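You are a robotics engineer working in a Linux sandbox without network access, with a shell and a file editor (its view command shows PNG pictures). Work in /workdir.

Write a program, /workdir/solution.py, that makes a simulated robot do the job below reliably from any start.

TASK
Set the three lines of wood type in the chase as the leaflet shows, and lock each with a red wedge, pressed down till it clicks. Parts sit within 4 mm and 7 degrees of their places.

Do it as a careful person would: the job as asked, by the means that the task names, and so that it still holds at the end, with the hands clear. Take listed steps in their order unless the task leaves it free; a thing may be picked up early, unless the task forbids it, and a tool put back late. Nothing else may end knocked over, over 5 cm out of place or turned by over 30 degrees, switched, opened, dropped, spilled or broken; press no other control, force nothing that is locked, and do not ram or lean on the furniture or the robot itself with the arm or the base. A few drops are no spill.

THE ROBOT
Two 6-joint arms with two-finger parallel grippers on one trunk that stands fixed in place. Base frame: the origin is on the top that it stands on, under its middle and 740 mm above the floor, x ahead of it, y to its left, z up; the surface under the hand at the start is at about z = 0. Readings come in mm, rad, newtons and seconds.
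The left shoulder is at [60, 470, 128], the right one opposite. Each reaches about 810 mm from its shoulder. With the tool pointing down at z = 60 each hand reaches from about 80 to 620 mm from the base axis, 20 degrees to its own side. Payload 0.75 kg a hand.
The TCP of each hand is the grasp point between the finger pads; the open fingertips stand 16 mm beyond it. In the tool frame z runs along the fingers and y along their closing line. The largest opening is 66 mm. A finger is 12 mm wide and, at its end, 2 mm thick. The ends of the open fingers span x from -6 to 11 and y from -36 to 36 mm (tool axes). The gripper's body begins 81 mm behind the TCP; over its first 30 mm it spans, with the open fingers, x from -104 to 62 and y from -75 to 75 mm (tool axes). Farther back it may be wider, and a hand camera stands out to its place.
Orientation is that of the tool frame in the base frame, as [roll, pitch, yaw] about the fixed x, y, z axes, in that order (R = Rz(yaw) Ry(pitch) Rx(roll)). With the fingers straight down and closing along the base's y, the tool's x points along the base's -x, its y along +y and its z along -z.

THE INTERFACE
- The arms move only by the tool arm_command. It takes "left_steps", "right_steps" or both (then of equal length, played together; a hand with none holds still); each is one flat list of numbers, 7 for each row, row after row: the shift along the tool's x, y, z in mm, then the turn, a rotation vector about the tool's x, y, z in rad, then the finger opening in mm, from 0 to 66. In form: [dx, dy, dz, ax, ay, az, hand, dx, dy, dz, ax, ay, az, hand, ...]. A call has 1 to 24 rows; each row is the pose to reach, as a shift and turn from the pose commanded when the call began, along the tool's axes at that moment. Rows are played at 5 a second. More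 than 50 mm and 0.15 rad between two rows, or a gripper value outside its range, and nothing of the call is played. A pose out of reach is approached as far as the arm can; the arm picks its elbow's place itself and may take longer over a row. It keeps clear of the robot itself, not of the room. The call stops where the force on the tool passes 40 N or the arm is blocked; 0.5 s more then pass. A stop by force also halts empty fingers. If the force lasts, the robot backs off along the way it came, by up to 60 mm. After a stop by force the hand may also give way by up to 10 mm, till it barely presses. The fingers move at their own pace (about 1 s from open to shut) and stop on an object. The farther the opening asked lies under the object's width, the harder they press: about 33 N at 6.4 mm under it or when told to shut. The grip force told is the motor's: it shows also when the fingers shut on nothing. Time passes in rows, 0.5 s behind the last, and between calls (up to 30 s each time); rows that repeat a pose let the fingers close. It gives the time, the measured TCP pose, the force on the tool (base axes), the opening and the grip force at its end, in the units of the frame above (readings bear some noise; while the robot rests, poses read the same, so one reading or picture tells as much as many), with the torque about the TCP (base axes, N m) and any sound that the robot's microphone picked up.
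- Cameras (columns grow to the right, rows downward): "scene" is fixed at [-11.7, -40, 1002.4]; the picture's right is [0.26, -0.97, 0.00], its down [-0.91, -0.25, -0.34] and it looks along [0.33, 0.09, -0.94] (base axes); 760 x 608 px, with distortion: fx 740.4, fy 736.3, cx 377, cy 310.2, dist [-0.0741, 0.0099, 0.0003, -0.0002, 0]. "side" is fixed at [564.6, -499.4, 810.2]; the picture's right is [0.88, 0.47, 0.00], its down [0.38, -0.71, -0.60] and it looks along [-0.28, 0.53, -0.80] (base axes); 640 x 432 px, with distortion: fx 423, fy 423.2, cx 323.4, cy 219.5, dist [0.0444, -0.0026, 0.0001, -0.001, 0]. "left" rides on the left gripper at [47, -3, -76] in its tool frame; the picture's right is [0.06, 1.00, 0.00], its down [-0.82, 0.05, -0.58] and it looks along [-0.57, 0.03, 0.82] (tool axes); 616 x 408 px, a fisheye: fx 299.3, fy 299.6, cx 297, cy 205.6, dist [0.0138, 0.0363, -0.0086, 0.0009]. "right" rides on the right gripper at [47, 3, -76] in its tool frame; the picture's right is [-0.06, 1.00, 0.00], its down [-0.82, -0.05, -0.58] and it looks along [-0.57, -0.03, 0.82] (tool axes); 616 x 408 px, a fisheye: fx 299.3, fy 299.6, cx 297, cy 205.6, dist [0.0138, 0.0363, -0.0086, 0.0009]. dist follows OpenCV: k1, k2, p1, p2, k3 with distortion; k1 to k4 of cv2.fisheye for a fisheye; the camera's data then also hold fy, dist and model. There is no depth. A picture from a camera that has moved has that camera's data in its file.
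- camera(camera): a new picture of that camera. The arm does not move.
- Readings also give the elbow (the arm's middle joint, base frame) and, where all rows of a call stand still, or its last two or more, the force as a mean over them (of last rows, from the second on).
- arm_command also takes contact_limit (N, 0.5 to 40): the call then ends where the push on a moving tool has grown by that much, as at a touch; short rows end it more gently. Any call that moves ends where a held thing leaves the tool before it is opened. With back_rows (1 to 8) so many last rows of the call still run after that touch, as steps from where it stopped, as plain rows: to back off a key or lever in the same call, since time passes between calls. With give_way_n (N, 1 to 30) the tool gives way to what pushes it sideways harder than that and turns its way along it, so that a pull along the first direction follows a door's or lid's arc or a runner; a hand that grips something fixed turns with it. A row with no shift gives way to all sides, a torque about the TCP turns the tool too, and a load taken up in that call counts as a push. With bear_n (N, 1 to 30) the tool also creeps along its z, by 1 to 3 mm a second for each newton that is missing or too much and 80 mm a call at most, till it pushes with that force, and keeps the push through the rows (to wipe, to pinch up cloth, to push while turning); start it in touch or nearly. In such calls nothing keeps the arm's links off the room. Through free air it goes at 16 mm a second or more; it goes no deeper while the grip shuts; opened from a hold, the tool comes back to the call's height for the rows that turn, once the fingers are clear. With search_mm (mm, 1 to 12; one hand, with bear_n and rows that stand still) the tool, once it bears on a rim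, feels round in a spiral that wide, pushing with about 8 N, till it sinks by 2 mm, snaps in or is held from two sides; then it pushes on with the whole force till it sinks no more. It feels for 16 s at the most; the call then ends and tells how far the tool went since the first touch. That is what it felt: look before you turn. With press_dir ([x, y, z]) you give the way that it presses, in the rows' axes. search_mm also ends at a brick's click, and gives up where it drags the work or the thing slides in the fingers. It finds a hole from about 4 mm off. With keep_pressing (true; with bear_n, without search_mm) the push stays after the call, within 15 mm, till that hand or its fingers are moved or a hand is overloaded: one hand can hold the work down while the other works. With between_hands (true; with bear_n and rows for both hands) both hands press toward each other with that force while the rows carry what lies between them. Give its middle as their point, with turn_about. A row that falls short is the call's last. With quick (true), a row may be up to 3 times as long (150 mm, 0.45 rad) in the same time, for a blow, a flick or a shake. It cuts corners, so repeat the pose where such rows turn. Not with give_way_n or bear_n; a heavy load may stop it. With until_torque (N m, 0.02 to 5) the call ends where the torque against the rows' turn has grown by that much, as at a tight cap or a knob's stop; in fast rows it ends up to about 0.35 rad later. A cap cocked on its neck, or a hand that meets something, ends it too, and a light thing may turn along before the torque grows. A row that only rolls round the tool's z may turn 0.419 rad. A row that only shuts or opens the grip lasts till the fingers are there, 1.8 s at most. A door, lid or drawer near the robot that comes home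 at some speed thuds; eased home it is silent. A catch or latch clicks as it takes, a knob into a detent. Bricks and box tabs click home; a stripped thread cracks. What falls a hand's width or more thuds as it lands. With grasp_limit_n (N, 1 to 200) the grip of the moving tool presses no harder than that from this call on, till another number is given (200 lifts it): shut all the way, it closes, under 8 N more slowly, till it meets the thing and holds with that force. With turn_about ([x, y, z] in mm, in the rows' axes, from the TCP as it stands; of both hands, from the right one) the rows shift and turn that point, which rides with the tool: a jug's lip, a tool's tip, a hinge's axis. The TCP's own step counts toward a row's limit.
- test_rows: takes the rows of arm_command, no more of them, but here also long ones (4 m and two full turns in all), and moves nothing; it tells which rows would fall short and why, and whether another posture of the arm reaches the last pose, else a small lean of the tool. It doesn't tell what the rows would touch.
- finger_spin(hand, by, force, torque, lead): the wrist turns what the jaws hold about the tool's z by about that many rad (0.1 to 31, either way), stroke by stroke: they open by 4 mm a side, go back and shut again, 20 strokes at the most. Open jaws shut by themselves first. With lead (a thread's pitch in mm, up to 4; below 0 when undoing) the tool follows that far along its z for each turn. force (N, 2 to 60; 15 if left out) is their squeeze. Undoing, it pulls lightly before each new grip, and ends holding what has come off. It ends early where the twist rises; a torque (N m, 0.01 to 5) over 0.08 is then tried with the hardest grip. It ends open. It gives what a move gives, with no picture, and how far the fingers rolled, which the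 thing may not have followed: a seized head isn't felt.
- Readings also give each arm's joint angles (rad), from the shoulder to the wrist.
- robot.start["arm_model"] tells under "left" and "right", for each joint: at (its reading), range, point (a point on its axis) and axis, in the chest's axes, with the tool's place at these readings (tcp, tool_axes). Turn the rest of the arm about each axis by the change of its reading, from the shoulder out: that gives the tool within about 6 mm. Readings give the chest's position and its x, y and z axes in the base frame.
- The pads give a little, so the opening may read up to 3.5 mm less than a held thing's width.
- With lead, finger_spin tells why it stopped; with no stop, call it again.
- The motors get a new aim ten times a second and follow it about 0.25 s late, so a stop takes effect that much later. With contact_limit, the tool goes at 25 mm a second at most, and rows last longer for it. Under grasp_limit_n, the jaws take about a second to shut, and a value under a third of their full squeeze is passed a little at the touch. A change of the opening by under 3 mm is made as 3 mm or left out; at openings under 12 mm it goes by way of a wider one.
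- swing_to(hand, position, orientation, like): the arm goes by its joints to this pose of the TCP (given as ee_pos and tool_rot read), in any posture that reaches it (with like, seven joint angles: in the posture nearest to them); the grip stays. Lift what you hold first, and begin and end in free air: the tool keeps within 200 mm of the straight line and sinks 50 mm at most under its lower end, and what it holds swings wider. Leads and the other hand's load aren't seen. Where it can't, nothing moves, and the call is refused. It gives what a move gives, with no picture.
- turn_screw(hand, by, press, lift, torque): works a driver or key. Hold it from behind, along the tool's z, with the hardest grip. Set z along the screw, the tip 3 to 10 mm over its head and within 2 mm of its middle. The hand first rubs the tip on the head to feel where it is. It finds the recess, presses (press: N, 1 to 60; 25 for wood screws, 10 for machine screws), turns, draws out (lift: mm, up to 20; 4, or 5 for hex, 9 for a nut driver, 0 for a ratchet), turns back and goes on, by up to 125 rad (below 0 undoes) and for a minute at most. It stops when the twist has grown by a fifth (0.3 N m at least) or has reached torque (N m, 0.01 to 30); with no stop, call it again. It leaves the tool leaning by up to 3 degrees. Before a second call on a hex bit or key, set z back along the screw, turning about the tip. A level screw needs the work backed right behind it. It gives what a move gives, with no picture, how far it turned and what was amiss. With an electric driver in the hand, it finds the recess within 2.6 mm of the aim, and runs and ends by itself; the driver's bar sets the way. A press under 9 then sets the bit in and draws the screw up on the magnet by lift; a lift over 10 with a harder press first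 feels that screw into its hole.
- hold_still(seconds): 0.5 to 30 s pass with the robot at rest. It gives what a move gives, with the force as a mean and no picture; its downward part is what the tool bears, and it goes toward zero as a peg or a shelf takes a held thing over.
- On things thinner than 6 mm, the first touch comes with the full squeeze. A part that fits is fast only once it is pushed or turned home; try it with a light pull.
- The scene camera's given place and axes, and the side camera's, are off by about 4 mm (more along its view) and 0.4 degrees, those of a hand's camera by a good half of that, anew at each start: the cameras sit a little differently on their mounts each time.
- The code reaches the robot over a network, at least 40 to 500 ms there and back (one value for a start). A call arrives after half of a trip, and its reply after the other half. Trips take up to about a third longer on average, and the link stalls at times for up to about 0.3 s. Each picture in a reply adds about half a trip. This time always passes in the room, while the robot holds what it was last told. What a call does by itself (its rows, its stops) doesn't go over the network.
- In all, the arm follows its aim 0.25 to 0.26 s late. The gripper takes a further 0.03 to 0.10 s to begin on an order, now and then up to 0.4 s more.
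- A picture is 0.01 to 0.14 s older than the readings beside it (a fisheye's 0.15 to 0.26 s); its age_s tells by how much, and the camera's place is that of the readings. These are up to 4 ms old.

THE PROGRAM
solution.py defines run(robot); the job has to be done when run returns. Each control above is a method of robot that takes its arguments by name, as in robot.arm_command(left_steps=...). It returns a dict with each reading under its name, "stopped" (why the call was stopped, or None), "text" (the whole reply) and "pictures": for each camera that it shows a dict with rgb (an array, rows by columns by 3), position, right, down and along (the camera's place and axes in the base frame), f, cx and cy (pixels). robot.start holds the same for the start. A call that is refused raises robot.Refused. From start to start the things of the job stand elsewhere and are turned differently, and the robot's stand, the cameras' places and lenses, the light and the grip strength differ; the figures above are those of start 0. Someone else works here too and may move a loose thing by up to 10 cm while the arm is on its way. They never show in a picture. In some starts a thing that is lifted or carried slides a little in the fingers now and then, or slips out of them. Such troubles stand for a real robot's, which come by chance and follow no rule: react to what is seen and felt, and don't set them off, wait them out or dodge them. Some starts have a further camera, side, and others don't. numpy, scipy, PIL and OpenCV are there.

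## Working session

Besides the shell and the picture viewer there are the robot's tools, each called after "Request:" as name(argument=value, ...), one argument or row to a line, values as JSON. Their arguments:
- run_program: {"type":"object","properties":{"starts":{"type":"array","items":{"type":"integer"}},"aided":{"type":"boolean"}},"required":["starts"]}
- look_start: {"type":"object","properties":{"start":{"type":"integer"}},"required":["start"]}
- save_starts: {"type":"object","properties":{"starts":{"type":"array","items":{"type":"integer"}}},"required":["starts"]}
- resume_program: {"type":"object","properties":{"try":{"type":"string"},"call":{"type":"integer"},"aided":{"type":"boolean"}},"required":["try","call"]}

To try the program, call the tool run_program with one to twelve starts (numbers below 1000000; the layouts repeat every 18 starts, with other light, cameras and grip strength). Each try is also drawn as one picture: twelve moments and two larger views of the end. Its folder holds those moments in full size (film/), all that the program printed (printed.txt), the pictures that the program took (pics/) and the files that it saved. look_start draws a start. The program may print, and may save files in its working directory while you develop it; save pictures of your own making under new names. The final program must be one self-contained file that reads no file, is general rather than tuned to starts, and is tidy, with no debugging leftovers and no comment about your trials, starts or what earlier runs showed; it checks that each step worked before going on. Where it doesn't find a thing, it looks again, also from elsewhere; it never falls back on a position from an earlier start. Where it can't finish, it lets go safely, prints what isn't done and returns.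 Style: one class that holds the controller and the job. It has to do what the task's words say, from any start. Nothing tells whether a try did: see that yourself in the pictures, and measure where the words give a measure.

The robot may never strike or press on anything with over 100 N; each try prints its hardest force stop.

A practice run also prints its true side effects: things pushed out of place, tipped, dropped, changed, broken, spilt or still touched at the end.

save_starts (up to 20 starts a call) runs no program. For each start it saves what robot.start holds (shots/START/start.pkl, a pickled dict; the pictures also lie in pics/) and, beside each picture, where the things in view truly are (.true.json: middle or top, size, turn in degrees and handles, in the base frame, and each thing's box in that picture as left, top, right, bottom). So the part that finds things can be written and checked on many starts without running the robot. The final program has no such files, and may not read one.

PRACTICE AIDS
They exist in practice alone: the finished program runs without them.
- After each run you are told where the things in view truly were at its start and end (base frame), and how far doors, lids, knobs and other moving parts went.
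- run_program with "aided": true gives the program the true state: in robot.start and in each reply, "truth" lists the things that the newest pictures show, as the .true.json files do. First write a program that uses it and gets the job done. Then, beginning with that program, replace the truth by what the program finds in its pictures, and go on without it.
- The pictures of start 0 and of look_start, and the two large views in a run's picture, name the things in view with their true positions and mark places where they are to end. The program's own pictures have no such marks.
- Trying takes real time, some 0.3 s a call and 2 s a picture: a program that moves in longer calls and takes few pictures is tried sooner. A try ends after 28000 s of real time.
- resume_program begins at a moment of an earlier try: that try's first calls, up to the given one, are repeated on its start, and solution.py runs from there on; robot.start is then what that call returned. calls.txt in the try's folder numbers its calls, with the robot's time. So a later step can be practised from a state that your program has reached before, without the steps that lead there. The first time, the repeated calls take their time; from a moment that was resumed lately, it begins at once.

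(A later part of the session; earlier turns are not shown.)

```bash
cd /workdir; cat mk.sh; wc -l src.py parts/*; sed -n 1,400p src.py
```

```text
#!/bin/sh
# usage: mk.sh [extra python line]
cd /workdir; cat parts/a_head.py parts/b_class.py > src.py; cat src.py parts/z_dev.py > solution.py; echo "$1" >> solution.py; python3 -m py_compile solution.py
  1929 src.py
   633 parts/a_head.py
  1296 parts/b_class.py
   129 parts/z_dev.py
  3987 total
"""Sets three lines of wood type in a chase and locks each line with a wedge.

One Kalman filter holds the errors of the arms and cameras and the pose of every part. Each picture
updates it from the letter faces, the chase's edges, the wedges' outlines and the fingertips.
Lengths are in mm, angles in rad, and poses are 4 x 4 matrices.
"""
import itertools
from types import SimpleNamespace as Record

import cv2
import numpy as np
from numpy.linalg import LinAlgError, inv, norm
from scipy.linalg import block_diag
from scipy.ndimage import gaussian_filter1d
from scipy.optimize import least_squares
from scipy.spatial.transform import Rotation

X, Y, Z = 0, 1, 2
EYE = np.eye(4)

# The leaflet: each line from the closed end of its channel to the red end.
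LINES = (("T", "E", "A", "R", "leaf"), ("flower", "G", "L", "U", "E"), ("C", "R", "E", "A", "T", "E"))
GLYPHS = ("T", "E", "A", "R", "G", "L", "U", "C", "F", "P", "leaf", "flower")
FACE, RELIEF = 10.75, 1.5       # the raised letter: its mean height over the block's middle, and its depth
MARKS = np.array([(8.0, 0, 0), (-8, 0, 0), (0, 8, 0), (0, -8, 0)])      # the points by which a side is tracked
WEDGE = (16.0, 29.5, 20.5)
WEDGE_TIP, WEDGE_TAPER = 9.1, 7.6

# The chase. Its x axis points from the red end to the closed end.
PITCH, HALF_WIDTH, HALF_LENGTH, FLOOR, WALL, RED_FROM = 49.3, 15.74, 75.08, 5.0, 14.0, -59.1
OUTER, OUTER_TOP, CHAMFER = (87.0, 77.0), 12.0, (1.6, 2.0)
BOARD = 6.0                     # thickness of the boards that the parts lie on
SKYLINE = 30.0                  # height of the tallest part
LEAFLET_FOOT, LEAFLET_SLOPE, LEAFLET_HALF = 500.0, 0.72, 235.0
TABLE_HALF = 590.0              # a wall may stand just beyond

# The robot.
UPPER_ARM, FOREARM, HAND = 305.94, 300.0, 200.0
JOINT_LOW = np.array([-1.31, -1.45, 0.33, -2.7, 0.35, -2.8])
JOINT_HIGH = np.array([1.31, 1.33, 2.75, 2.7, 2.1, 2.8])
TIP, PAD, WIDE = 16.0, 3.0, 66.0
TIP_CORNERS = np.array(list(itertools.product((-2.0, 8.0), (-22.0, 22.0), (TIP,))))
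BODY_LOW, BODY_HIGH = np.array([-104.0, -75, -160]), np.array([62.0, 75, -81])
BODY_CORNERS = np.array(list(itertools.product(*zip(BODY_LOW, BODY_HIGH)))
                        + list(itertools.product((-45, 45), (-45, 45), (-240,))))

# Colour contrasts on which edges are looked for.
BRIGHT_FLOOR, OUTSIDE, RED_FLOOR, RED_TINT, RED_AMOUNT, NOT_FINGER = range(6)


# ---------------------------------------------------------------------------------------- geometry

def pose(turn, place):
    result = np.eye(4)
    result[:3, :3], result[:3, 3] = turn, place
    return result


def shift(x, y, z):
    return pose(EYE[:3, :3], (x, y, z))


def spin(axis, angle):
    i, j = (axis + 1) % 3, (axis + 2) % 3
    result = np.eye(4)
    result[i, i] = result[j, j] = np.cos(angle)
    result[j, i], result[i, j] = np.sin(angle), -np.sin(angle)
    return result


def flat(x, y, z, yaw):
    return shift(x, y, z) @ spin(Z, yaw)


def nudge(twist):
    """The pose for a shift and a rotation vector."""
    return pose(cv2.Rodrigues(np.array(twist[3:], float))[0], twist[:3])


def twist_of(frame):
    return np.r_[frame[:3, 3], Rotation.from_matrix(frame[:3, :3]).as_rotvec()]


def apply(frame, points):
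    return np.asarray(points, float) @ frame[:3, :3].T + frame[:3, 3]


def adjoint(frame):
    result = np.zeros((6, 6))
    result[:3, :3] = result[3:, 3:] = frame[:3, :3]
    result[:3, 3:] = np.cross(frame[:3, 3], frame[:3, :3].T).T
    return result


def unit(vectors):
    return vectors / (norm(vectors, axis=-1, keepdims=True) + 1e-12)


def raised(frame, height):
    return shift(0, 0, height) @ frame


def heading(frame):
    """The yaw of a part, taken from its y axis, or from its x axis where the y axis is upright."""
    if abs(frame[Z, Y]) > 0.8:
        return np.arctan2(frame[Y, X], frame[X, X])
    return np.arctan2(-frame[X, Y], frame[Y, Y])


def are_apart(frame, other, distance):
    offset = twist_of(inv(frame) @ other)
    return norm(offset[:3]) > distance or norm(offset[3:]) > 0.1


def squared(frame):
    """The turn by right angles that is nearest to that of a pose."""
    return pose(max(Rotation.create_group("O").as_matrix(), key=lambda turn: (turn * frame[:3, :3]).sum()), (0, 0, 0))


def size_of(kind):
    return np.array(WEDGE if kind == "wedge" else (22.0 if len(kind) == 1 else 44.0, 30.0, 23.0))


def corners_of(kind):
    if kind != "wedge":
        return np.array(list(itertools.product((-0.5, 0.5), repeat=3))) * size_of(kind)
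    thick, long, high = np.array(WEDGE) / 2
    profile = ((thick, high), (thick, WEDGE_TAPER - high), (WEDGE_TIP / 2, -high))
    return np.array([(side * x, y, z) for side in (-1, 1) for y in (-long, long) for x, z in profile])


def width_in(grip, kind):
    """How wide a part is between the fingers; grip is the tool's pose on it."""
    return round(abs(grip[:3, Y]) @ size_of(kind) + 0.1)


def underside(kind, frame):
    return apply(frame, corners_of(kind))[:, Z].min()


def resting(kind, frame, level):
    """The pose moved up or down till the part stands on that level."""
    return raised(frame, level - underside(kind, frame))


# ---------------------------------------------------------------------------------------- the arms

def forward(q):
    """The tool's pose from the shoulder."""
    wrist = spin(Z, q[0]) @ spin(Y, q[1]) @ shift(0, 0, UPPER_ARM) @ spin(Y, q[2]) @ shift(0, 0, FOREARM)
    return wrist @ spin(Z, q[3]) @ spin(Y, q[4]) @ spin(Z, q[5]) @ shift(0, 0, HAND)


def inverse(tool, least_bend=0.0):
    """The joint angles for a pose; one that is too far is approached with the elbow at least_bend."""
    x, y, z = tool[:3, 3] - HAND * tool[:3, Z]
    cosine = (x * x + y * y + z * z - UPPER_ARM ** 2 - FOREARM ** 2) / (2 * UPPER_ARM * FOREARM)
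    bend = max(np.arccos(np.clip(cosine, -1, 1)), least_bend)
    swing = np.arctan2(y, x)
    lift = np.arctan2(np.hypot(x, y), z) - np.arctan2(FOREARM * np.sin(bend), UPPER_ARM + FOREARM * np.cos(bend))
    rest = (spin(Z, swing) @ spin(Y, lift + bend)).T @ tool
    return np.array([swing, lift, bend, np.arctan2(rest[1, 2], rest[0, 2]),
                     np.arccos(np.clip(rest[2, 2], -1, 1)), np.arctan2(rest[2, 1], -rest[2, 0])])


def levers(q):
    """How far the upper arm, the forearm and the hand each stand out sideways, in metres."""
    return np.array([UPPER_ARM * np.sin(q[1]), FOREARM * np.sin(q[1] + q[2]),
                     HAND * np.sin(q[1] + q[2] + q[4]) * np.cos(q[3])]) / 1000


def joint_errors(q):
    """The matrix that maps 6 offsets, 6 gains and 3 sags under gravity to the joints' true errors."""
    sag = np.zeros((6, 3))
    sag[[4, 2, 1], [0, 1, 2]] = np.cumsum(levers(q)[::-1] * (2.9, 15.7, 26.5))
    return np.c_[np.eye(6), np.diag(q - (0, 0.6, 1.1, 0, 1.4, 0)), sag]


def friction(q):
    """Middle and half width of the band in which a joint's command lies without moving the joint."""
    upper, fore, hand = levers(q)
    load = upper + 0.45 * fore - 0.3
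    return (np.array([0, -4.5 - 47 * load, 7.5 - 42.6 * fore, 0, -4.7 * hand, 0]) / 1000,
            np.array([2.6, max(19 + 40 * load, 8), 7.1, 1.9, 2.8, 3.1]) / 1000)


def hand_depth(points, opening):
    """How deep points in the tool frame lie in the fingers or the gripper's body; below 0 outside."""
    x, y, back = points[:, X], abs(points[:, Y]) - opening / 2, TIP - points[:, Z]
    finger = np.min([back, 100 - back, y, 1.8 + 0.45 * back - y, x + 2 + 0.37 * back, 8 + 0.2 * back - x], axis=0)
    return np.maximum(finger, np.minimum(points - BODY_LOW, BODY_HIGH - points).min(axis=1))


def room_depth(tool, q, leaflet_y):
    """How far the gripper's body or the upper arm reaches into the table, the leaflet, the mast or the sides."""
    x, y, z = apply(tool, BODY_CORNERS).T
    table = np.where(abs(y) > 450, 45, BOARD + 6) - z
    leaflet = np.minimum((x - LEAFLET_FOOT - LEAFLET_SLOPE * z) * 0.8, LEAFLET_HALF - abs(y - leaflet_y))
    mast = apply(inv(tool), [(0, 0, height) for height in range(0, 420, 30)])
    beside_mast = norm(mast - np.clip(mast, BODY_LOW - (0, 0, 80), BODY_HIGH + (0, 0, 40)), axis=1)
    elbow_out = UPPER_ARM * np.sin(0.2 - q[1]) * abs(np.sin(q[0]))
    return max(table.max(), leaflet.max(), 60 - beside_mast.min(), abs(y).max() - TABLE_HALF, elbow_out - 75)


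# ---------------------------------------------------------------------------------------- pictures

def make_view(picture):
    image = np.asarray(picture["rgb"], np.float32)
    focal, centre = np.array([picture["f"], picture.get("fy", picture["f"])]), (picture["cx"], picture["cy"])
    axes = Rotation.from_matrix(np.array([picture["right"], picture["down"], picture["along"]]).T)
    red, green, blue = np.moveaxis(image, -1, 0)
    view = Record(image=image, wood=0.65 * np.log(red + 10) + 2 * (red - blue) / (red + blue + 20),
                  focal=focal, centre=np.array(centre),
                  dist=np.array(picture.get("dist", np.zeros(5)), float), fisheye=picture.get("model") == "fisheye",
                  stated=pose(axes.as_matrix(), picture["position"]), blind=np.zeros(image.shape[:2], np.uint8))
    if view.fisheye:
        rows, columns = np.indices(view.blind.shape)
        view.blind[np.hypot(columns - centre[0], rows - centre[1]) > 1.1 * focal[0]] = 1
    return view


def project(view, frame, points):
    """The pixels of points that are given in a frame whose pose is seen from the camera."""
    points, k = apply(frame, points), view.dist
    if view.fisheye:
        radius = np.hypot(points[..., 0], points[..., 1]) + 1e-9
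        angle = np.minimum(np.arctan2(radius, points[..., 2]), 1.5)
        bent = angle * np.polyval([k[3], k[2], k[1], k[0], 1], angle ** 2)
        return points[..., :2] * (bent / radius)[..., None] * view.focal + view.centre
    x, y = points[..., 0] / points[..., 2], points[..., 1] / points[..., 2]
    square = x * x + y * y
    gain = np.polyval([k[4], k[1], k[0], 1], square)
    return np.stack([x * gain + 2 * k[2] * x * y + k[3] * (square + 2 * x * x),
                     y * gain + k[2] * (square + 2 * y * y) + 2 * k[3] * x * y], -1) * view.focal + view.centre


def unproject(view, camera, pixels, height):
    """The points at that height which the pixels show."""
    lens = np.array([[view.focal[0], 0, view.centre[0]], [0, view.focal[1], view.centre[1]], [0, 0, 1]])
    undistort = cv2.fisheye.undistortPoints if view.fisheye else cv2.undistortPoints
    rays = undistort(np.array(pixels, float).reshape(-1, 1, 2), lens, view.dist)[:, 0]
    rays = np.c_[rays, np.ones(len(rays))] @ camera[:3, :3].T
    return camera[:3, 3] + rays * ((height - camera[Z, 3]) / np.minimum(rays[:, Z], -1e-3))[:, None]


def sample(image, pixels):
    grid = pixels.reshape(len(pixels), -1, 2).astype(np.float32)
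    values = cv2.remap(image, grid, None, cv2.INTER_LINEAR, borderMode=cv2.BORDER_REPLICATE)
    return values.reshape(pixels.shape[:-1] + image.shape[2:])


def is_blind(view, pixels):
    grid = pixels.reshape(len(pixels), -1, 2).astype(np.float32)
    return cv2.remap(view.blind, grid, None, cv2.INTER_NEAREST, borderValue=1).reshape(pixels.shape[:-1]) > 0


def raster(width, height, density):
    """Points of a rectangle in the xy plane, row by row, as in a picture taken from above."""
    x, y = np.meshgrid((np.arange(round(width * density)) + 0.5) / density - width / 2,
                       height / 2 - (np.arange(round(height * density)) + 0.5) / density)
    return np.stack([x, y, 0 * x], -1)


def pixels_per_mm(view, frame):
    pixels = project(view, frame, [(0, 0, 0), (1, 0, 0), (0, 1, 0)])
    return np.sqrt(abs(np.linalg.det(pixels[1:] - pixels[0])))


def contrasts(colours):
    red, green, blue = np.moveaxis(colours, -1, 0)
    total = red + green + blue
    return np.stack([0.3 * green + 0.7 * blue, 1.8 * green - 0.8 * red, red - green,
                     200 * (red - 2 * green + blue) / (total + 20), red - 2 * green + blue, 40 * np.log(total + 30)])


def find_edges(view, frame, edges, reach):
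    """Looks across model edges for a rise in contrast. Gives which are in view, which found, where, and normals."""
    points, along, rising, contrast = edges[:, :3], edges[:, 3:6], edges[:, 6:9], edges[:, 9].astype(int)
    pixels = project(view, frame, points)
    tangents = unit(project(view, frame, points + along) - pixels)
    normals = tangents[:, ::-1] * (1, -1)
    normals *= np.sign(((project(view, frame, points + rising) - pixels) * normals).sum(1))[:, None]
    steps = np.arange(-reach - 2, reach + 2.1, 0.5)
    across = pixels[:, None] + steps[:, None] * normals[:, None]
    strips = across[:, None] + np.arange(-2, 3)[:, None, None] * tangents[:, None, None]
    rows = np.arange(len(edges))
    all_slopes = 2 * gaussian_filter1d(contrasts(sample(view.image, strips).mean(1)), 1.5, axis=2, order=1)
    slopes = all_slopes[contrast, rows]
    best = slopes[:, 4:-4].argmax(1) + 4
    if contrast[0] == RED_TINT:     # the tint picks the edge, but is biased to its darker side
        slopes = all_slopes[RED_AMOUNT]
        best = np.where(abs(steps - steps[best, None]) <= 1.5, slopes, -np.inf).argmax(1)
    before, peak, after = (slopes[rows, best + step] for step in (-1, 0, 1))
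    offsets = steps[best] + 0.25 * (before - after) / np.minimum(before - 2 * peak + after, -1e-6)
    in_view = (contrast == NOT_FINGER) | ~is_blind(view, across).any(1)
    found = in_view & (peak >= before) & (peak >= after) & (peak > 2.5)
    return in_view, found, pixels + offsets[:, None] * normals, normals


def edge_rows(start, end, count, rising, contrast):
    start, end = np.array(start, float), np.array(end, float)
    return [np.r_[start + (end - start) * share, unit(end - start), rising, contrast]
            for share in (np.arange(count) + 0.5) / count]


def chase_edges(eye):
    """The chase's edges that show steeply enough from a point in its frame."""
    def rim(axis, at, side, top):
        profile = ((at, FLOOR), (at, top - CHAMFER[1]), (at + side * CHAMFER[0], top))
        return min(profile, key=lambda p: side * (p[0] - eye[axis]) / (eye[Z] - p[1]))

    rows = []
    for line, side in itertools.product((-1, 0, 1), (-1, 1)):
        middle = line * PITCH
        y, z = rim(Y, middle + side * HALF_WIDTH, side, OUTER_TOP if line == side else WALL)
        rows += edge_rows((-55, y, z), (68, y, z), 20, (0, -side, 0), BRIGHT_FLOOR)
        x, z = rim(X, side * HALF_LENGTH, side, OUTER_TOP)
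        rows += edge_rows((x, middle - 10, z), (x, middle + 10, z), 6, (-side, 0, 0),
                          BRIGHT_FLOOR if side > 0 else RED_FLOOR)
        rows += edge_rows((RED_FROM, middle, FLOOR), (RED_FROM, middle + side * 10, FLOOR), 3, (1, 0, 0), BRIGHT_FLOOR)
    for side in (-1, 1):
        x, y = side * np.array(OUTER)
        z = 0 if side * eye[Y] > OUTER[Y] else OUTER_TOP
        rows += edge_rows((-82, y, z), (82, y, z), 21, (0, side, 0), OUTSIDE)
        z = 0 if side * eye[X] > OUTER[X] else OUTER_TOP
        rows += edge_rows((x, -72, z), (x, 72, z), 21, (side, 0, 0), OUTSIDE)
    rows = np.array(rows)
    return rows[unit(eye - rows[:, :3])[:, Z] > 0.55]


def count_ends(edges):
    """How many of these edge points of the chase lie across its lines."""
    return np.count_nonzero(edges[:, 6])


def finger_edges(opening):
    rows = []
    for side in (-1, 1):
        def at(x, y, z):
            return x, side * (opening / 2 + y), z
        rows += edge_rows(at(-0.5, -0.05, TIP), at(6.5, -0.05, TIP), 4, (0, -side, 0), NOT_FINGER)
        rows += edge_rows(at(-2.7, 0.17, 13.8), at(-15.09, 3.63, -20), 8, (0, -side, 0), NOT_FINGER)
        rows += edge_rows(at(8.2, 2.33, 14.8), at(11.9, 10.7, -4), 8, (1, 0, 0), NOT_FINGER)
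    return np.array(rows)


def mask_fingers(view, tool, opening):
    outline = np.array([(8, 0, TIP), (8, 1.8, TIP), (18, 24.5, -35), (20, 140, -35), (-90, 140, -70),
                        (-90, 14, -70), (-33, 8.5, -70), (-2, 0, TIP), (8, 0, TIP)]) + (0, opening / 2, 0)
    outline = np.concatenate([np.linspace(a, b, 8) for a, b in zip(outline, outline[1:])])
    mask = np.zeros_like(view.blind)
    for side in (-1, 1):
        cv2.fillPoly(mask, [project(view, tool, outline * (1, side, 1)).round().astype(np.int32)], 1)
    view.blind |= cv2.dilate(mask, np.ones((5, 5), np.uint8))


def silhouette(view, frame, corners):
    """The corners that bound a convex part in the picture, in turn, and their pixels."""
    pixels = project(view, frame, corners)
    order = cv2.convexHull(pixels.astype(np.float32), returnPoints=False)[:, 0]
    return corners[order], pixels[order]


def wedge_edges(view, frame):
    corners, pixels = silhouette(view, frame, corners_of("wedge"))
    rows = []
    for i in range(len(corners)):
        start, end = corners[i - 1], corners[i]
        length = norm(pixels[i] - pixels[i - 1])
        if length > 8:
            trim = (end - start) * 2 / length
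            rows += edge_rows(start + trim, end - trim, int(length / 6), -unit(start + end), RED_TINT)
    return np.array(rows).reshape(-1, 10)


def red_outlines(view):
    """The outlines of the red patches in a picture, without the pixels next to the fingers or the border."""
    colours = cv2.GaussianBlur(view.image, (0, 0), 0.7)
    red, green, blue = np.moveaxis(colours, -1, 0)
    core = (red > 1.9 * green) & (red > 45) & (green - blue < 0.15 * red)
    mask = ((contrasts(colours)[RED_TINT] > 32) & (view.blind == 0)).astype(np.uint8)
    mask = cv2.morphologyEx(mask, cv2.MORPH_OPEN, np.ones((3, 3), np.uint8))
    near_blind = cv2.dilate(view.blind, np.ones((5, 5), np.uint8), borderValue=1) > 0
    outlines = []
    for contour in cv2.findContours(mask, cv2.RETR_EXTERNAL, cv2.CHAIN_APPROX_NONE)[0]:
        inside = cv2.drawContours(np.zeros_like(mask), [contour], 0, 1, -1) > 0
        pixels = contour[:, 0]
        free = ~near_blind[pixels[:, 1], pixels[:, 0]]
        if inside.sum() > 60 and core[inside].mean() > 0.4 and free.mean() > 0.8:
            outlines.append(Record(pixels=pixels[free][::2].astype(float), area=inside.sum(),
                                   middle=np.argwhere(inside).mean(0)[::-1]))
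    return outlines


def outline_misfit(view, frame, pixels):
    """How far each pixel lies outside the silhouette of a wedge."""
    hull = silhouette(view, frame, corners_of("wedge"))[1]
    normals = unit(hull - np.roll(hull, 1, 0))[:, ::-1] * (1, -1)
    return ((pixels[:, None] - hull) * normals).sum(2).max(1) + 0.5
```

```bash
cd /workdir; sed -n 400,860p src.py
```

```text
def shading_misfit(view, frame):
    """How much the light changes across the long faces of a wedge, where the model has no crease."""
    profile, eye, total = corners_of("wedge")[[0, 1, 2, 8, 7, 6]] * (1, 0, 1), inv(frame)[:3, 3], 0
    for start, end in zip(profile, np.roll(profile, 1, 0)):
        along = unit(end - start)
        if np.cross(along, (0, 1, 0)) @ unit(eye - start) > 0.45:
            points = np.linspace(start + 2.2 * along, end - 2.2 * along, 10)[:, None]
            colours = sample(view.image, project(view, frame, points + np.linspace((0, -10, 0), (0, 10, 0), 12)))
            total += np.ptp(np.log(colours.sum(2).mean(1) + 20))
    return total


def fit_wedge(sightings, middle, yaw, levels):
    """Tries each way that a wedge can rest against its pictures. Gives misfit and pose, the best first."""
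    def misfit(values, rest):
        frame = flat(*values[:4]) @ rest
        slips = values[4:].reshape(-1, 2)
        parts = [outline_misfit(view, inv(camera) @ frame, pixels + slip)
                 for (view, camera, pixels), slip in zip(sightings, slips)]
        return np.concatenate(parts + [slips.ravel(), [3 * (values[2] - np.mean(levels)) / np.ptp(levels)]])

    fits = []
    for turn, roll in ((0, 0), (0, 1), (2, 1), (0, 2), (1, 0), (1, 1), (3, 1)):
        rest = resting("wedge", spin(Y, roll * np.pi / 2), 0)
        start = np.r_[middle[:2], np.mean(levels), yaw + turn * np.pi / 2, np.zeros(2 * len(sightings))]
        fit = least_squares(misfit, start, args=(rest,), loss="soft_l1", x_scale="jac", max_nfev=10)
        frame = flat(*fit.x[:4]) @ rest
        shading = np.mean([shading_misfit(view, inv(camera) @ frame) for view, camera, _ in sightings])
        fits.append((fit.cost / len(fit.fun) + 0.7 * shading, frame))
    return sorted(fits, key=lambda fit: fit[0])


def draw_glyph(kind, density=8):
    """The raised face of a block, seen from above and so mirrored, as 1 on 0."""
    def arc(x, y, rx, ry, start, end):
        angles = np.radians(np.linspace(start, end, 24))
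        return list(zip(x + rx * np.cos(angles), y + ry * np.sin(angles)))

    def fill(points, value=1):
        pixels = np.array(points) * (density, -density) + np.array(image.shape[::-1]) / 2 - 0.5
        cv2.fillPoly(image, [(pixels * 16).round().astype(np.int32)], value, 8, 4)

    def stroke(points, width, value=1):
        points = np.array(points, float)
        side = unit(np.gradient(points, axis=0))[:, ::-1] * (width / 2, -width / 2)
        fill(np.r_[points + side, (points - side)[::-1]], value)

    image = np.zeros((30 * density, int(size_of(kind)[X]) * density), np.uint8)
    stem, bar = [(6, -12), (6, 12)], [(-5.5, 0), (8, 0)]
    head, foot = [(-8, 10), (8, 10)], [(-8, -10), (8, -10)]
    bowl = [(8, 10)] + arc(-0.5, 4.5, 5.5, 5.5, 90, 270) + [(8, -1)]
    letters = {"T": [head, [(0, -12), (0, 12)]], "E": [stem, head, bar, foot], "F": [stem, head, bar],
               "L": [stem, foot], "P": [stem, bowl], "R": [stem, bowl, [(-0.5, -1), (-6, -12)]],
               "A": [[(-6, -12), (-0.5, 12)], [(6, -12), (0.5, 12)], [(-4, -4.5), (4, -4.5)]],
               "U": [[(-6, 12)] + arc(0, -4, 6, 6, 180, 360) + [(6, 12)]], "C": [arc(0, 0, 6.3, 10, 145, -145)],
               "G": [arc(0, 0, 6.3, 10, 145, -175), [(-8.2, -1.5), (0.6, -1.5)]]}
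    if kind == "leaf":
        share = np.linspace(0, 0.999, 40)
        rim = np.c_[33 * share - 19.3, 10.2 * np.sin(np.pi * share ** 1.15) ** 0.72]
        fill(np.r_[rim, rim[::-1] * (1, -1)])
        stroke([(13, 0), (19, 0)], 2)
    elif kind == "flower":
        for x in (-10, 10):
            for angle in np.arange(6) * np.pi / 3:
                fill(arc(x + 5.6 * np.sin(angle), 5.6 * np.cos(angle), 3.3, 3.3, 0, 360))
            fill(arc(x, 0, 5, 5, 0, 360))
            fill(arc(x, 0, 2.4, 2.4, 0, 360), 0)
    else:
        for points in letters[kind]:
            stroke(points, 4.2)
    return image.astype(np.float32)


def glyph_template(kind, density, blur, parallax=(0, 0)):
    """How dark a face looks; parallax is how far its top seems shifted, which bares the letter's walls."""
    face = FACES[kind]
    layers = [cv2.warpAffine(face, np.float32([[1, 0, 8 * share * parallax[X]], [0, 1, -8 * share * parallax[Y]]]),
                             face.shape[::-1]) for share in (1, 0, -1)]
    dark = 1.3 * np.max(layers, axis=0) - 0.3 * layers[0]
    return cv2.resize(cv2.GaussianBlur(dark, (0, 0), 8 * blur), None, fx=density / 8, fy=density / 8,
                      interpolation=cv2.INTER_AREA)


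FACES = {kind: draw_glyph(kind) for kind in GLYPHS}
COARSE_FACES = {kind: -glyph_template(kind, 1, 0.7)[1:-1, 1:-1] for kind in GLYPHS}


def search_glyphs(view, face, kinds, reach, angles):
    """Matches the faces of these kinds round a pose. Gives score, kind and pose of each, the best first."""
    span = int(max(size_of(kind)[X] for kind in kinds))
    grid = raster(span - 2 + 2 * reach, 28 + 2 * reach, 1)
    best = {kind: (-1.0, kind, face) for kind in kinds}
    for angle in angles:
        turned = face @ spin(Z, angle)
        patch = sample(view.wood, project(view, turned, grid))
        for kind in kinds:
            trim = (span - int(size_of(kind)[X])) // 2
            scores = cv2.matchTemplate(patch[:, trim:patch.shape[1] - trim], COARSE_FACES[kind], cv2.TM_CCOEFF_NORMED)
            _, score, _, (column, row) = cv2.minMaxLoc(scores)
            if score > best[kind][0]:
                best[kind] = score, kind, turned @ shift(column - reach, reach - row, 0)
    return sorted(best.values(), key=lambda match: -match[0])


def align_glyph(view, face, kind):
    """Warps a face onto the picture. Gives the score, four marks on it, their pixels and their weights."""
    width = size_of(kind)[X]
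    grid = raster(width, 30, 2)
    eye, scale = inv(face)[:3, 3], pixels_per_mm(view, face)
    parallax = -RELIEF / 2 * eye[:2] / eye[Z]
    used = (abs(grid[..., :2] + parallax) < (width / 2 - 1, 14)).all(-1)
    open_view = used & ~is_blind(view, project(view, face, grid))
    used = open_view if open_view.sum() > 0.7 * used.sum() else used
    template = glyph_template(kind, 2, np.hypot(1 / scale, 0.3), parallax)
    dy, dx = np.gradient(template, -0.5, 0.5)
    dxx, dyy = np.gradient(dx, 0.5, axis=1)[used], np.gradient(dy, -0.5, axis=0)[used]
    grid, ink, dx, dy = grid[used], template[used], dx[used], dy[used]
    x, y = grid[:, X], grid[:, Y]
    shading = np.c_[0 * x + 1, x, y, x * x, x * y, y * y]
    basis = np.c_[dx, dx * x, dx * y, dy, dy * x, dy * y, ink, ink * x, ink * y, dxx, dyy, np.hypot(dx, dy), shading]
    solver = inv(basis.T @ basis + np.diag(np.r_[0, 100, 100, 0, 100, 100, np.zeros(12)])) @ basis.T
    warped = face.copy()
    for _ in range(6):
        seen = sample(view.wood, project(view, warped, grid))
        weights = solver @ seen
        contrast = max(-weights[6], 0.05)
        step = np.clip(weights[:6] / contrast, *np.outer((-1, 1), (1.5, 0.08, 0.08) * 2)).reshape(2, 3)
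        warped[:, [3, X, Y]] += warped[:, :2] @ step
    stretch = np.linalg.svd((inv(face) @ warped)[:2, :2], compute_uv=False)
    evened = np.c_[seen, ink] - shading[:, :3] @ np.linalg.lstsq(shading[:, :3], np.c_[seen, ink], rcond=None)[0]
    score = -np.corrcoef(evened.T)[0, 1] if abs(stretch - 1).max() < 0.22 and contrast > 0.2 else 0.0
    pixels = project(view, warped, MARKS)
    to_plane = inv(np.c_[pixels[0] - pixels[1], pixels[2] - pixels[3]] / 16)
    to_warp = np.einsum("im,ak->aimk", np.linalg.pinv(np.c_[np.ones(4), MARKS[:, :2]]), to_plane).reshape(6, 8)
    noise = np.std(seen - basis @ weights) / contrast * np.hypot(5, 6 / scale) + 0.05
    spread = noise ** 2 * (solver @ solver.T)[:6, :6] + np.diag(np.square((0.15, 0.04, 0.01, 0.15, 0.01, 0.04)))
    return Record(score=score, points=MARKS + (0, 0, FACE), pixels=pixels,
                  weights=inv(np.linalg.cholesky(spread)) @ to_warp)


def is_wood(colours):
    return (colours[..., 0] > 1.05 * colours[..., 1]) & (colours[..., 0] > 1.25 * colours[..., 2])


def faces_camera(view, face):
    return -unit(face[:3, 3]) @ face[:3, Z] > 0.45 and pixels_per_mm(view, face) > 0.8


def dark_spots(view, eye, height):
    """Places at that height where something dark lies on wood."""
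    grid = raster(*[2.8 * (eye[Z, 3] - height)] * 2, 0.5) + (*eye[:2, 3], height)
    pixels = project(view, inv(eye), grid)
    colours = sample(view.image, pixels)
    ground = cv2.morphologyEx(colours, cv2.MORPH_CLOSE, np.ones((11, 11), np.uint8))
    dark = (colours[..., 0] < 0.65 * ground[..., 0]) & ~is_blind(view, pixels)
    ink, around = (cv2.GaussianBlur(mask.astype(np.float32), (0, 0), 3) for mask in (dark, is_wood(colours) & ~dark))
    peaks = (ink == cv2.dilate(ink, np.ones((7, 7), np.uint8))) & (ink > 0.16) & (around > 0.06)
    return grid[peaks][np.argsort(-ink[peaks])]


def read_block(view, face, reach, least=0.6):
    """Tells which face lies within reach of that pose before the camera: its kind and pose, or None."""
    matches = search_glyphs(view, face, GLYPHS, reach, np.arange(36) * np.pi / 18)[:3]
    matches = [(align_glyph(view, face, kind).score, kind, face) for score, kind, face in matches if score > least]
    score, kind, face = max(matches, key=lambda match: match[0], default=(0, None, None))
    return (kind, face) if score > 0.84 else None


def read_fallen(view, eye, spot, kind):
    """Matches one face at every slant near a spot. Gives the best score and the face's pose in the room."""
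    best = 0, None
    flanks = np.array(list(itertools.product((-0.4, 0, 0.4), (-0.4, 0, 0.4), (-0.5, -0.85)))) * size_of(kind)
    for slant, count in ((0, 1), (25, 6), (50, 10), (70, 12), (90, 16)):
        for turn in np.arange(count) * 2 * np.pi / count:
            face = inv(eye) @ flat(*spot, turn) @ spin(Y, np.radians(slant))
            if faces_camera(view, face):
                score, _, face = search_glyphs(view, face, (kind,), 14, np.arange(24) * np.pi / 12)[0]
                if score > 0.7:
                    wood = is_wood(sample(view.image, project(view, face, flanks))).mean()
                    score = align_glyph(view, face, kind).score + 0.3 * score + 0.2 * wood + 0.04 * (slant % 90 == 0)
                    best = max(best, (score, eye @ face), key=lambda match: match[0])
    return best


def search_outline(view, plane, size, reach, angles):
    """Matches a plain wooden rectangle round a pose. Gives the score and the pose."""
    width, height = size[:2].round().astype(int)
    margin = max(width, height) // 2 + 2
    grid, best = raster(*[2 * (reach + margin) + 1] * 2, 1), (0.0, plane)
    for angle in angles:
        turned = plane @ spin(Z, angle)
        pixels = project(view, turned, grid)
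        colours, seen = sample(view.image, pixels), ~is_blind(view, pixels)
        dy, dx = norm(np.gradient(cv2.GaussianBlur(np.log(colours + 10), (0, 0), 0.8), axis=(0, 1)), axis=-1) / 0.06
        upright = cv2.blur(np.clip(dx - 2 * dy, 0, 1) * seen, (1, height - 4))
        level = cv2.blur(np.clip(dy - 2 * dx, 0, 1) * seen, (width - 4, 1))
        sides = [np.roll(edges, side * (span // 2), axis)
                 for side in (-1, 1) for edges, span, axis in ((upright, width, 1), (level, height, 0))]
        red, green, blue = np.moveaxis(colours, -1, 0)
        plain = seen & (red > 1.42 * blue) & (red < 1.7 * green) & (dx + dy < 1.3)
        scores = (np.min(sides, 0) + np.mean(sides, 0)) / 2 * cv2.blur(np.float32(plain), (width - 7, height - 7)) ** 3
        _, score, _, (column, row) = cv2.minMaxLoc(scores[margin:-margin, margin:-margin])
        if score > best[0]:
            best = score, turned @ shift(column - reach, reach - row, 0)
    return best


def search_chase(view, plane, reach, angles):
    """Matches the chase's pattern of red and brown round a pose. Gives the score and the pose."""
    x, y, _ = np.moveaxis(raster(168, 148, 0.25), -1, 0)
    channel = abs((y + PITCH / 2) % PITCH - PITCH / 2) < HALF_WIDTH
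    inside = (abs(x) < HALF_LENGTH) & (abs(y) < PITCH + HALF_WIDTH)
    pattern = cv2.GaussianBlur(np.float32(inside * np.where(channel, x < RED_FROM, 0.45)), (0, 0), 0.7)
    red, green, blue = np.moveaxis(cv2.GaussianBlur(view.image, (0, 0), 1.5), -1, 0)
    redness = (red - green) / (red + green + blue + 30) * (view.blind == 0)
    grid, best = raster(168 + 2 * reach, 148 + 2 * reach, 0.25), (-1.0, plane)
    for angle in angles:
        turned = plane @ spin(Z, angle)
        scores = cv2.matchTemplate(sample(redness, project(view, turned, grid)), pattern, cv2.TM_CCOEFF_NORMED)
        _, score, _, (column, row) = cv2.minMaxLoc(scores)
        if score > best[0]:
            best = score, turned @ shift(4 * column - reach, reach - 4 * row, 0)
    return best


def search_leaflet(view):
    """The y of the leaflet's middle: that of the stretch of its slope which shows the most print."""
    y, z = np.meshgrid(np.arange(-440.0, 440, 2), np.arange(30.0, 130, 2))
    pixels = project(view, inv(view.stated), np.stack([LEAFLET_FOOT + 12 + LEAFLET_SLOPE * z, y, z], -1))
    light = np.log(sample(view.image, pixels).sum(2) + 30)
    detail = abs(cv2.GaussianBlur(light, (0, 0), 0.7) - cv2.GaussianBlur(light, (0, 0), 3))
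    return y[0, np.convolve(np.minimum(detail, 0.1).mean(0), np.ones(205), "same").argmax()]

class Typesetter:
    """The controller and the job. A step that fails raises RuntimeError and is then planned anew."""

    SLACK = np.array([0.7, 0.7, 0.7, 0.004, 0.004, 0.004])      # what an arm's error model leaves over
    LOOSE = np.array([1.0, 1.0, 0.0, 0.0, 0.0, 0.02])           # a part sliding on its support
    MOVED = np.array([5.0, 5.0, 3.0, 0.1, 0.1, 0.1])            # a part that was knocked
    IN_HAND = np.array([1.5, 0.3, 1.5, 0.015, 0.05, 0.015])     # a part sliding between the fingers
    STANDING = np.array([8.0, 8.0, 3.0, 0.004, 0.004, 0.1])     # a part first seen on the table or a board
    FALLEN = np.array([10.0, 10.0, 10.0, 0.2, 0.2, 0.15])       # a part first seen after a fall
    SQUEEZE = 8.0                                               # how far under a part's width the fingers are sent

    # How far a path may bow at the shoulder and the elbow; distance and turn of each view for calibration.
    BOWS = ((0, 0), (-0.05, 0), (-0.12, 0.05), (-0.25, 0.15), (-0.25, 0.3), (-0.45, 0.4), (0, -0.1), (0.15, -0.3))
    CALIBRATION_VIEWS = ((230, 0), (190, 0.9), (170, 2.2), (170, -0.9), (170, -2.2), (220, 1.5), (220, -1.5))

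    def __init__(self, robot):
        self.robot = robot
        self.state, self.cov = np.zeros(0), np.zeros((0, 0))
        self.parts, self.spots, self.views, self.lost_at = [], [], [], {}
        self.leaflet_y, self.home, self.attempt, self.clicked = 0.0, EYE, None, False
        self.chase = self.add_body(EYE, np.zeros(6), sighted=False)
        self.arms = [self.add_arm("right", -1), self.add_arm("left", 1)]
        self.slots = self.lay_out_slots()

    @staticmethod
    def lay_out_slots():
        letters, wedges = [], []
        for number, line in enumerate(LINES):
            end, before, y = HALF_LENGTH, None, PITCH * (1 - number)
            for kind in line + ("wedge",):
                width, _, height = size_of(kind)
                x = (end - HALF_LENGTH) / 2 if kind == "wedge" else end - width / 2
                before = Record(kind=kind, line=number + 1, before=before, part=None, done=False,
                                frame=shift(x, y, FLOOR + height / 2))
                (wedges if kind == "wedge" else letters).append(before)
                end -= width
        return letters + wedges

    # ------------------------------------------------------------------------------------ the filter

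    def add_body(self, base, sigma, parent=None, **more):
        """Adds a frame whose pose on its parent is base, but for errors that the filter estimates."""
        index = len(self.state) + np.arange(len(sigma))
        self.state = np.r_[self.state, np.zeros(len(sigma))]
        self.cov = block_diag(self.cov, np.diag(np.square(sigma)))
        return Record(base=base, index=index, parent=parent, **more)

    def add_arm(self, name, side):
        start = self.robot.start
        shoulder = shift(*np.add(start["chest position"], start["arm_model"][name]["point"][1]))
        read = self.read_pose(start, name)
        q = inverse(inv(shoulder) @ read)
        stand = self.add_body(shoulder, (4, 4, 4, 0.004, 0.004, 0.004))
        links = self.add_body(None, [0.03] * 3 + [0.05] * 3 + [0.01] * 6 + [0.004] * 3, stand, q=q)
        flange = self.add_body(EYE, (1, 1, 1, 0.02, 0.02, 0.02), links)
        tool = self.add_body(EYE, self.SLACK, flange)
        camera = self.add_body(inv(read) @ make_view(start["pictures"][name]).stated,
                               (2, 2, 2.5, 0.005, 0.005, 0.005), tool)
        return Record(name=name, side=side, stand=stand, links=links, tool=tool, camera=camera,
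                      aim=q + friction(q)[0], lead=np.zeros(6), opening=WIDE, width=start[name + "_gripper_width"],
                      trust=0.25, force=np.zeros(3), held=None, parked=False, calibrated=False, finger_looks=0,
                      failed=[])

    def add_part(self, kind, frame, sigma):
        part = self.add_body(frame, np.zeros(6), kind=kind, seen=1, missed=0, sighted=True, expected=True,
                             tracked=kind != "wedge", levelled=False, outlines=[])
        self.loosen(part, sigma)
        self.parts.append(part)
        return part

    def forget(self, part):
        self.parts = [other for other in self.parts if other is not part]
        if part.seen > 1:
            self.lost_at[part.kind] = self.place(part)[:3, 3]
        for slot in self.slots:
            if slot.part is part:
                slot.part, slot.done = None, False

    def restart(self, body, parent, frame, sigma):
        """Gives a body a new parent and a fresh estimate; frame is its pose in the room."""
        body.parent, body.base = parent, inv(self.place(parent)) @ frame
        self.state[body.index] = self.cov[body.index] = self.cov[:, body.index] = 0
        self.loosen(body, sigma)

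    def loosen(self, body, sigma):
        """Widens a body's uncertainty; sigma is taken along the axes that the body has when upright."""
        turn = self.place(body)[:3, :3].T @ spin(Z, heading(self.place(body)))[:3, :3]
        spread = block_diag(turn, turn) * sigma
        self.cov[np.ix_(body.index, body.index)] += spread @ spread.T

    @staticmethod
    def on_parent(body, errors):
        if body.base is None:
            return forward(body.q + joint_errors(body.q) @ errors)
        return body.base @ nudge(errors)

    def place(self, body, state=None):
        if body is None:
            return EYE
        state = self.state if state is None else state
        return self.place(body.parent, state) @ self.on_parent(body, state[body.index])

    def between(self, origin, body, state=None):
        return inv(self.place(origin, state)) @ self.place(body, state)

    def sensitivity(self, body, state, known):
        """How a body moves in the room with each of the estimated errors."""
        if body is None:
            return np.zeros((6, len(state)))
        if id(body) not in known:
            errors = state[body.index]
            back = inv(self.on_parent(body, errors))
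            moves = np.array([back @ self.on_parent(body, errors + step) for step in 1e-6 * np.eye(len(errors))])
            own = 1e6 * moves[:, [0, 1, 2, 2, 0, 1], [3, 3, 3, 1, 2, 0]].T
            known[id(body)] = self.sensitivity(body.parent, state, known).copy()
            known[id(body)][:, body.index] += adjoint(self.place(body, state)) @ own
        return known[id(body)]

    def motion(self, camera, body, state, known):
        """How a body moves before a camera, along its own axes, with each of the estimated errors."""
        return adjoint(inv(self.place(body, state))) @ (self.sensitivity(body, state, known)
                                                        - self.sensitivity(camera, state, known))

    def evidence(self, view, frame, sight):
        """What a sight tells of its body's pose: an information matrix and its pull on that pose."""
        def seen_at(moved):
            return sight.weights @ (project(view, moved, sight.points) - sight.pixels).ravel()

        misfit = seen_at(frame)
        slopes = np.array([seen_at(frame @ nudge(step)) - misfit for step in 1e-5 * np.eye(6)]) * 1e5
        trusted = slopes / (1 + (misfit / sight.outlier) ** 2)
        information = trusted @ slopes.T
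        bias = np.array([0.08, 0.08, 0.2, 0.002, 0.002, 0.001]) * max(norm(frame[:3, 3]) / 190, 1) ** 2
        limit = inv(np.eye(6) + information * bias ** 2)
        return limit @ information, -limit @ trusted @ misfit

    def fuse(self, view, camera, sights, state):
        """An iterated Kalman update, begun at state. A part that is far from where it was is taken as moved."""
        for _ in range(3):
            known, prior = {}, self.cov.copy()
            information, pull = np.zeros_like(prior), np.zeros(len(state))
            for sight in sights:
                motion = self.motion(camera, sight.body, state, known)
                own, own_pull = self.evidence(view, self.between(camera, sight.body, state), sight)
                own_pull += own @ motion @ (state - self.state)
                spread = own + own @ motion @ self.cov @ motion.T @ own + 1e-6 * np.eye(6)
                if hasattr(sight.body, "kind") and own_pull @ np.linalg.solve(spread, own_pull) > 40:
                    jump = 3 * self.IN_HAND if self.is_held(sight.body) else self.MOVED
                    prior[sight.body.index, sight.body.index] += jump ** 2
                information += motion.T @ own @ motion
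                pull += motion.T @ own_pull
            cov = np.linalg.solve(np.eye(len(state)) + prior @ information, prior)
            state = self.state + cov @ pull
        return state, (cov + cov.T) / 2

    def settle_levels(self):
        """A part whose height is known well enough stands on a board, like most, or else on the table."""
        blocks = [part for part in self.parts
                  if part.parent is None and part.tracked and not self.is_in_chase(self.place(part)[:3, 3], 20)]
        for part in blocks:
            frame = self.place(part)
            row = np.zeros(len(self.state))
            row[part.index[:3]] = part.base[Z, :3]
            level, variance = self.level_under(part.kind, frame), row @ self.cov @ row
            error = level - underside(part.kind, frame)
            witnesses = sum(other.levelled and norm(self.place(other)[:3, 3] - frame[:3, 3]) < 250 for other in blocks)
            if not part.levelled and variance < 1.5 ** 2 and abs(error) < 2 and (level > 0 or witnesses > 2):
                gain = self.cov @ row / (variance + 0.3 ** 2)
                self.state, self.cov = self.state + gain * error, self.cov - np.outer(gain, row @ self.cov)
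                part.levelled = True

    @staticmethod
    def level_under(kind, frame):
        return BOARD if underside(kind, frame) > BOARD / 2 else 0.0

    # ------------------------------------------------------------------------------------ seeing

    def hidden(self, camera, body, points, state):
        """Which points of a body lie behind other parts."""
        eye, ends = self.place(camera, state)[:3, 3], apply(self.place(body, state), points)
        result = np.zeros(len(points), bool)
        for part in self.parts:
            if part is not body:
                back = inv(self.place(part, state))
                start = apply(back, eye)
                rays, half = apply(back, ends) - start + 1e-9, size_of(part.kind) / 2 + (1, 1, 0)
                half[Z] -= 0 if part.kind == "wedge" else 1.2
                cuts = np.array([(-half - start) / rays, (half - start) / rays])
                enter, leave = cuts.min(0).max(1), cuts.max(0).min(1)
                result |= (enter < leave) & (enter < 1) & (leave > 0)
        return result

    def in_plain_view(self, view, camera, part, state):
        frame = self.between(camera, part, state)
        points = np.array(list(itertools.product((-1, 0, 1), (-1, 0, 1), (0,)))) * (size_of(part.kind) / 2 - 4)
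        if part.kind != "wedge":
            points[:, Z] = FACE
            if not faces_camera(view, frame @ shift(0, 0, FACE)):
                return False
        return (self.is_near(frame) and is_blind(view, project(view, frame, points)).sum() <= 1 + self.is_held(part)
                and not self.hidden(camera, part, points, state).any())

    def has_fallen(self, part):
        return part.kind != "wedge" and self.place(part)[Z, Z] < 0.7

    def is_held(self, part):
        return any(part is arm.held for arm in self.arms)

    @staticmethod
    def is_near(frame):
        return frame[Z, 3] > 30 and norm(frame[:3, 3]) < 330

    def edge_sight(self, view, camera, body, edges, reach, state):
        if body is not camera.parent:
            edges = edges[~self.hidden(camera, body, edges[:, :3], state)]
        if len(edges) < 4:
            return None
        in_view, found, pixels, normals = find_edges(view, self.between(camera, body, state), edges, reach)
        if found.sum() < 4:
            return None
        noise, near = (3.0, reach / 4 + 1) if hasattr(body, "kind") else (0.5, reach / 4)
        return Record(body=body, points=edges[found, :3], pixels=pixels[found], outlier=near / noise,
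                      weights=block_diag(*normals[found]) / noise, found=edges[found], sought=edges[in_view])

    def bare_edges(self, camera, state):
        """The chase's edges beside which a camera sees the floor or the table, and not a part."""
```

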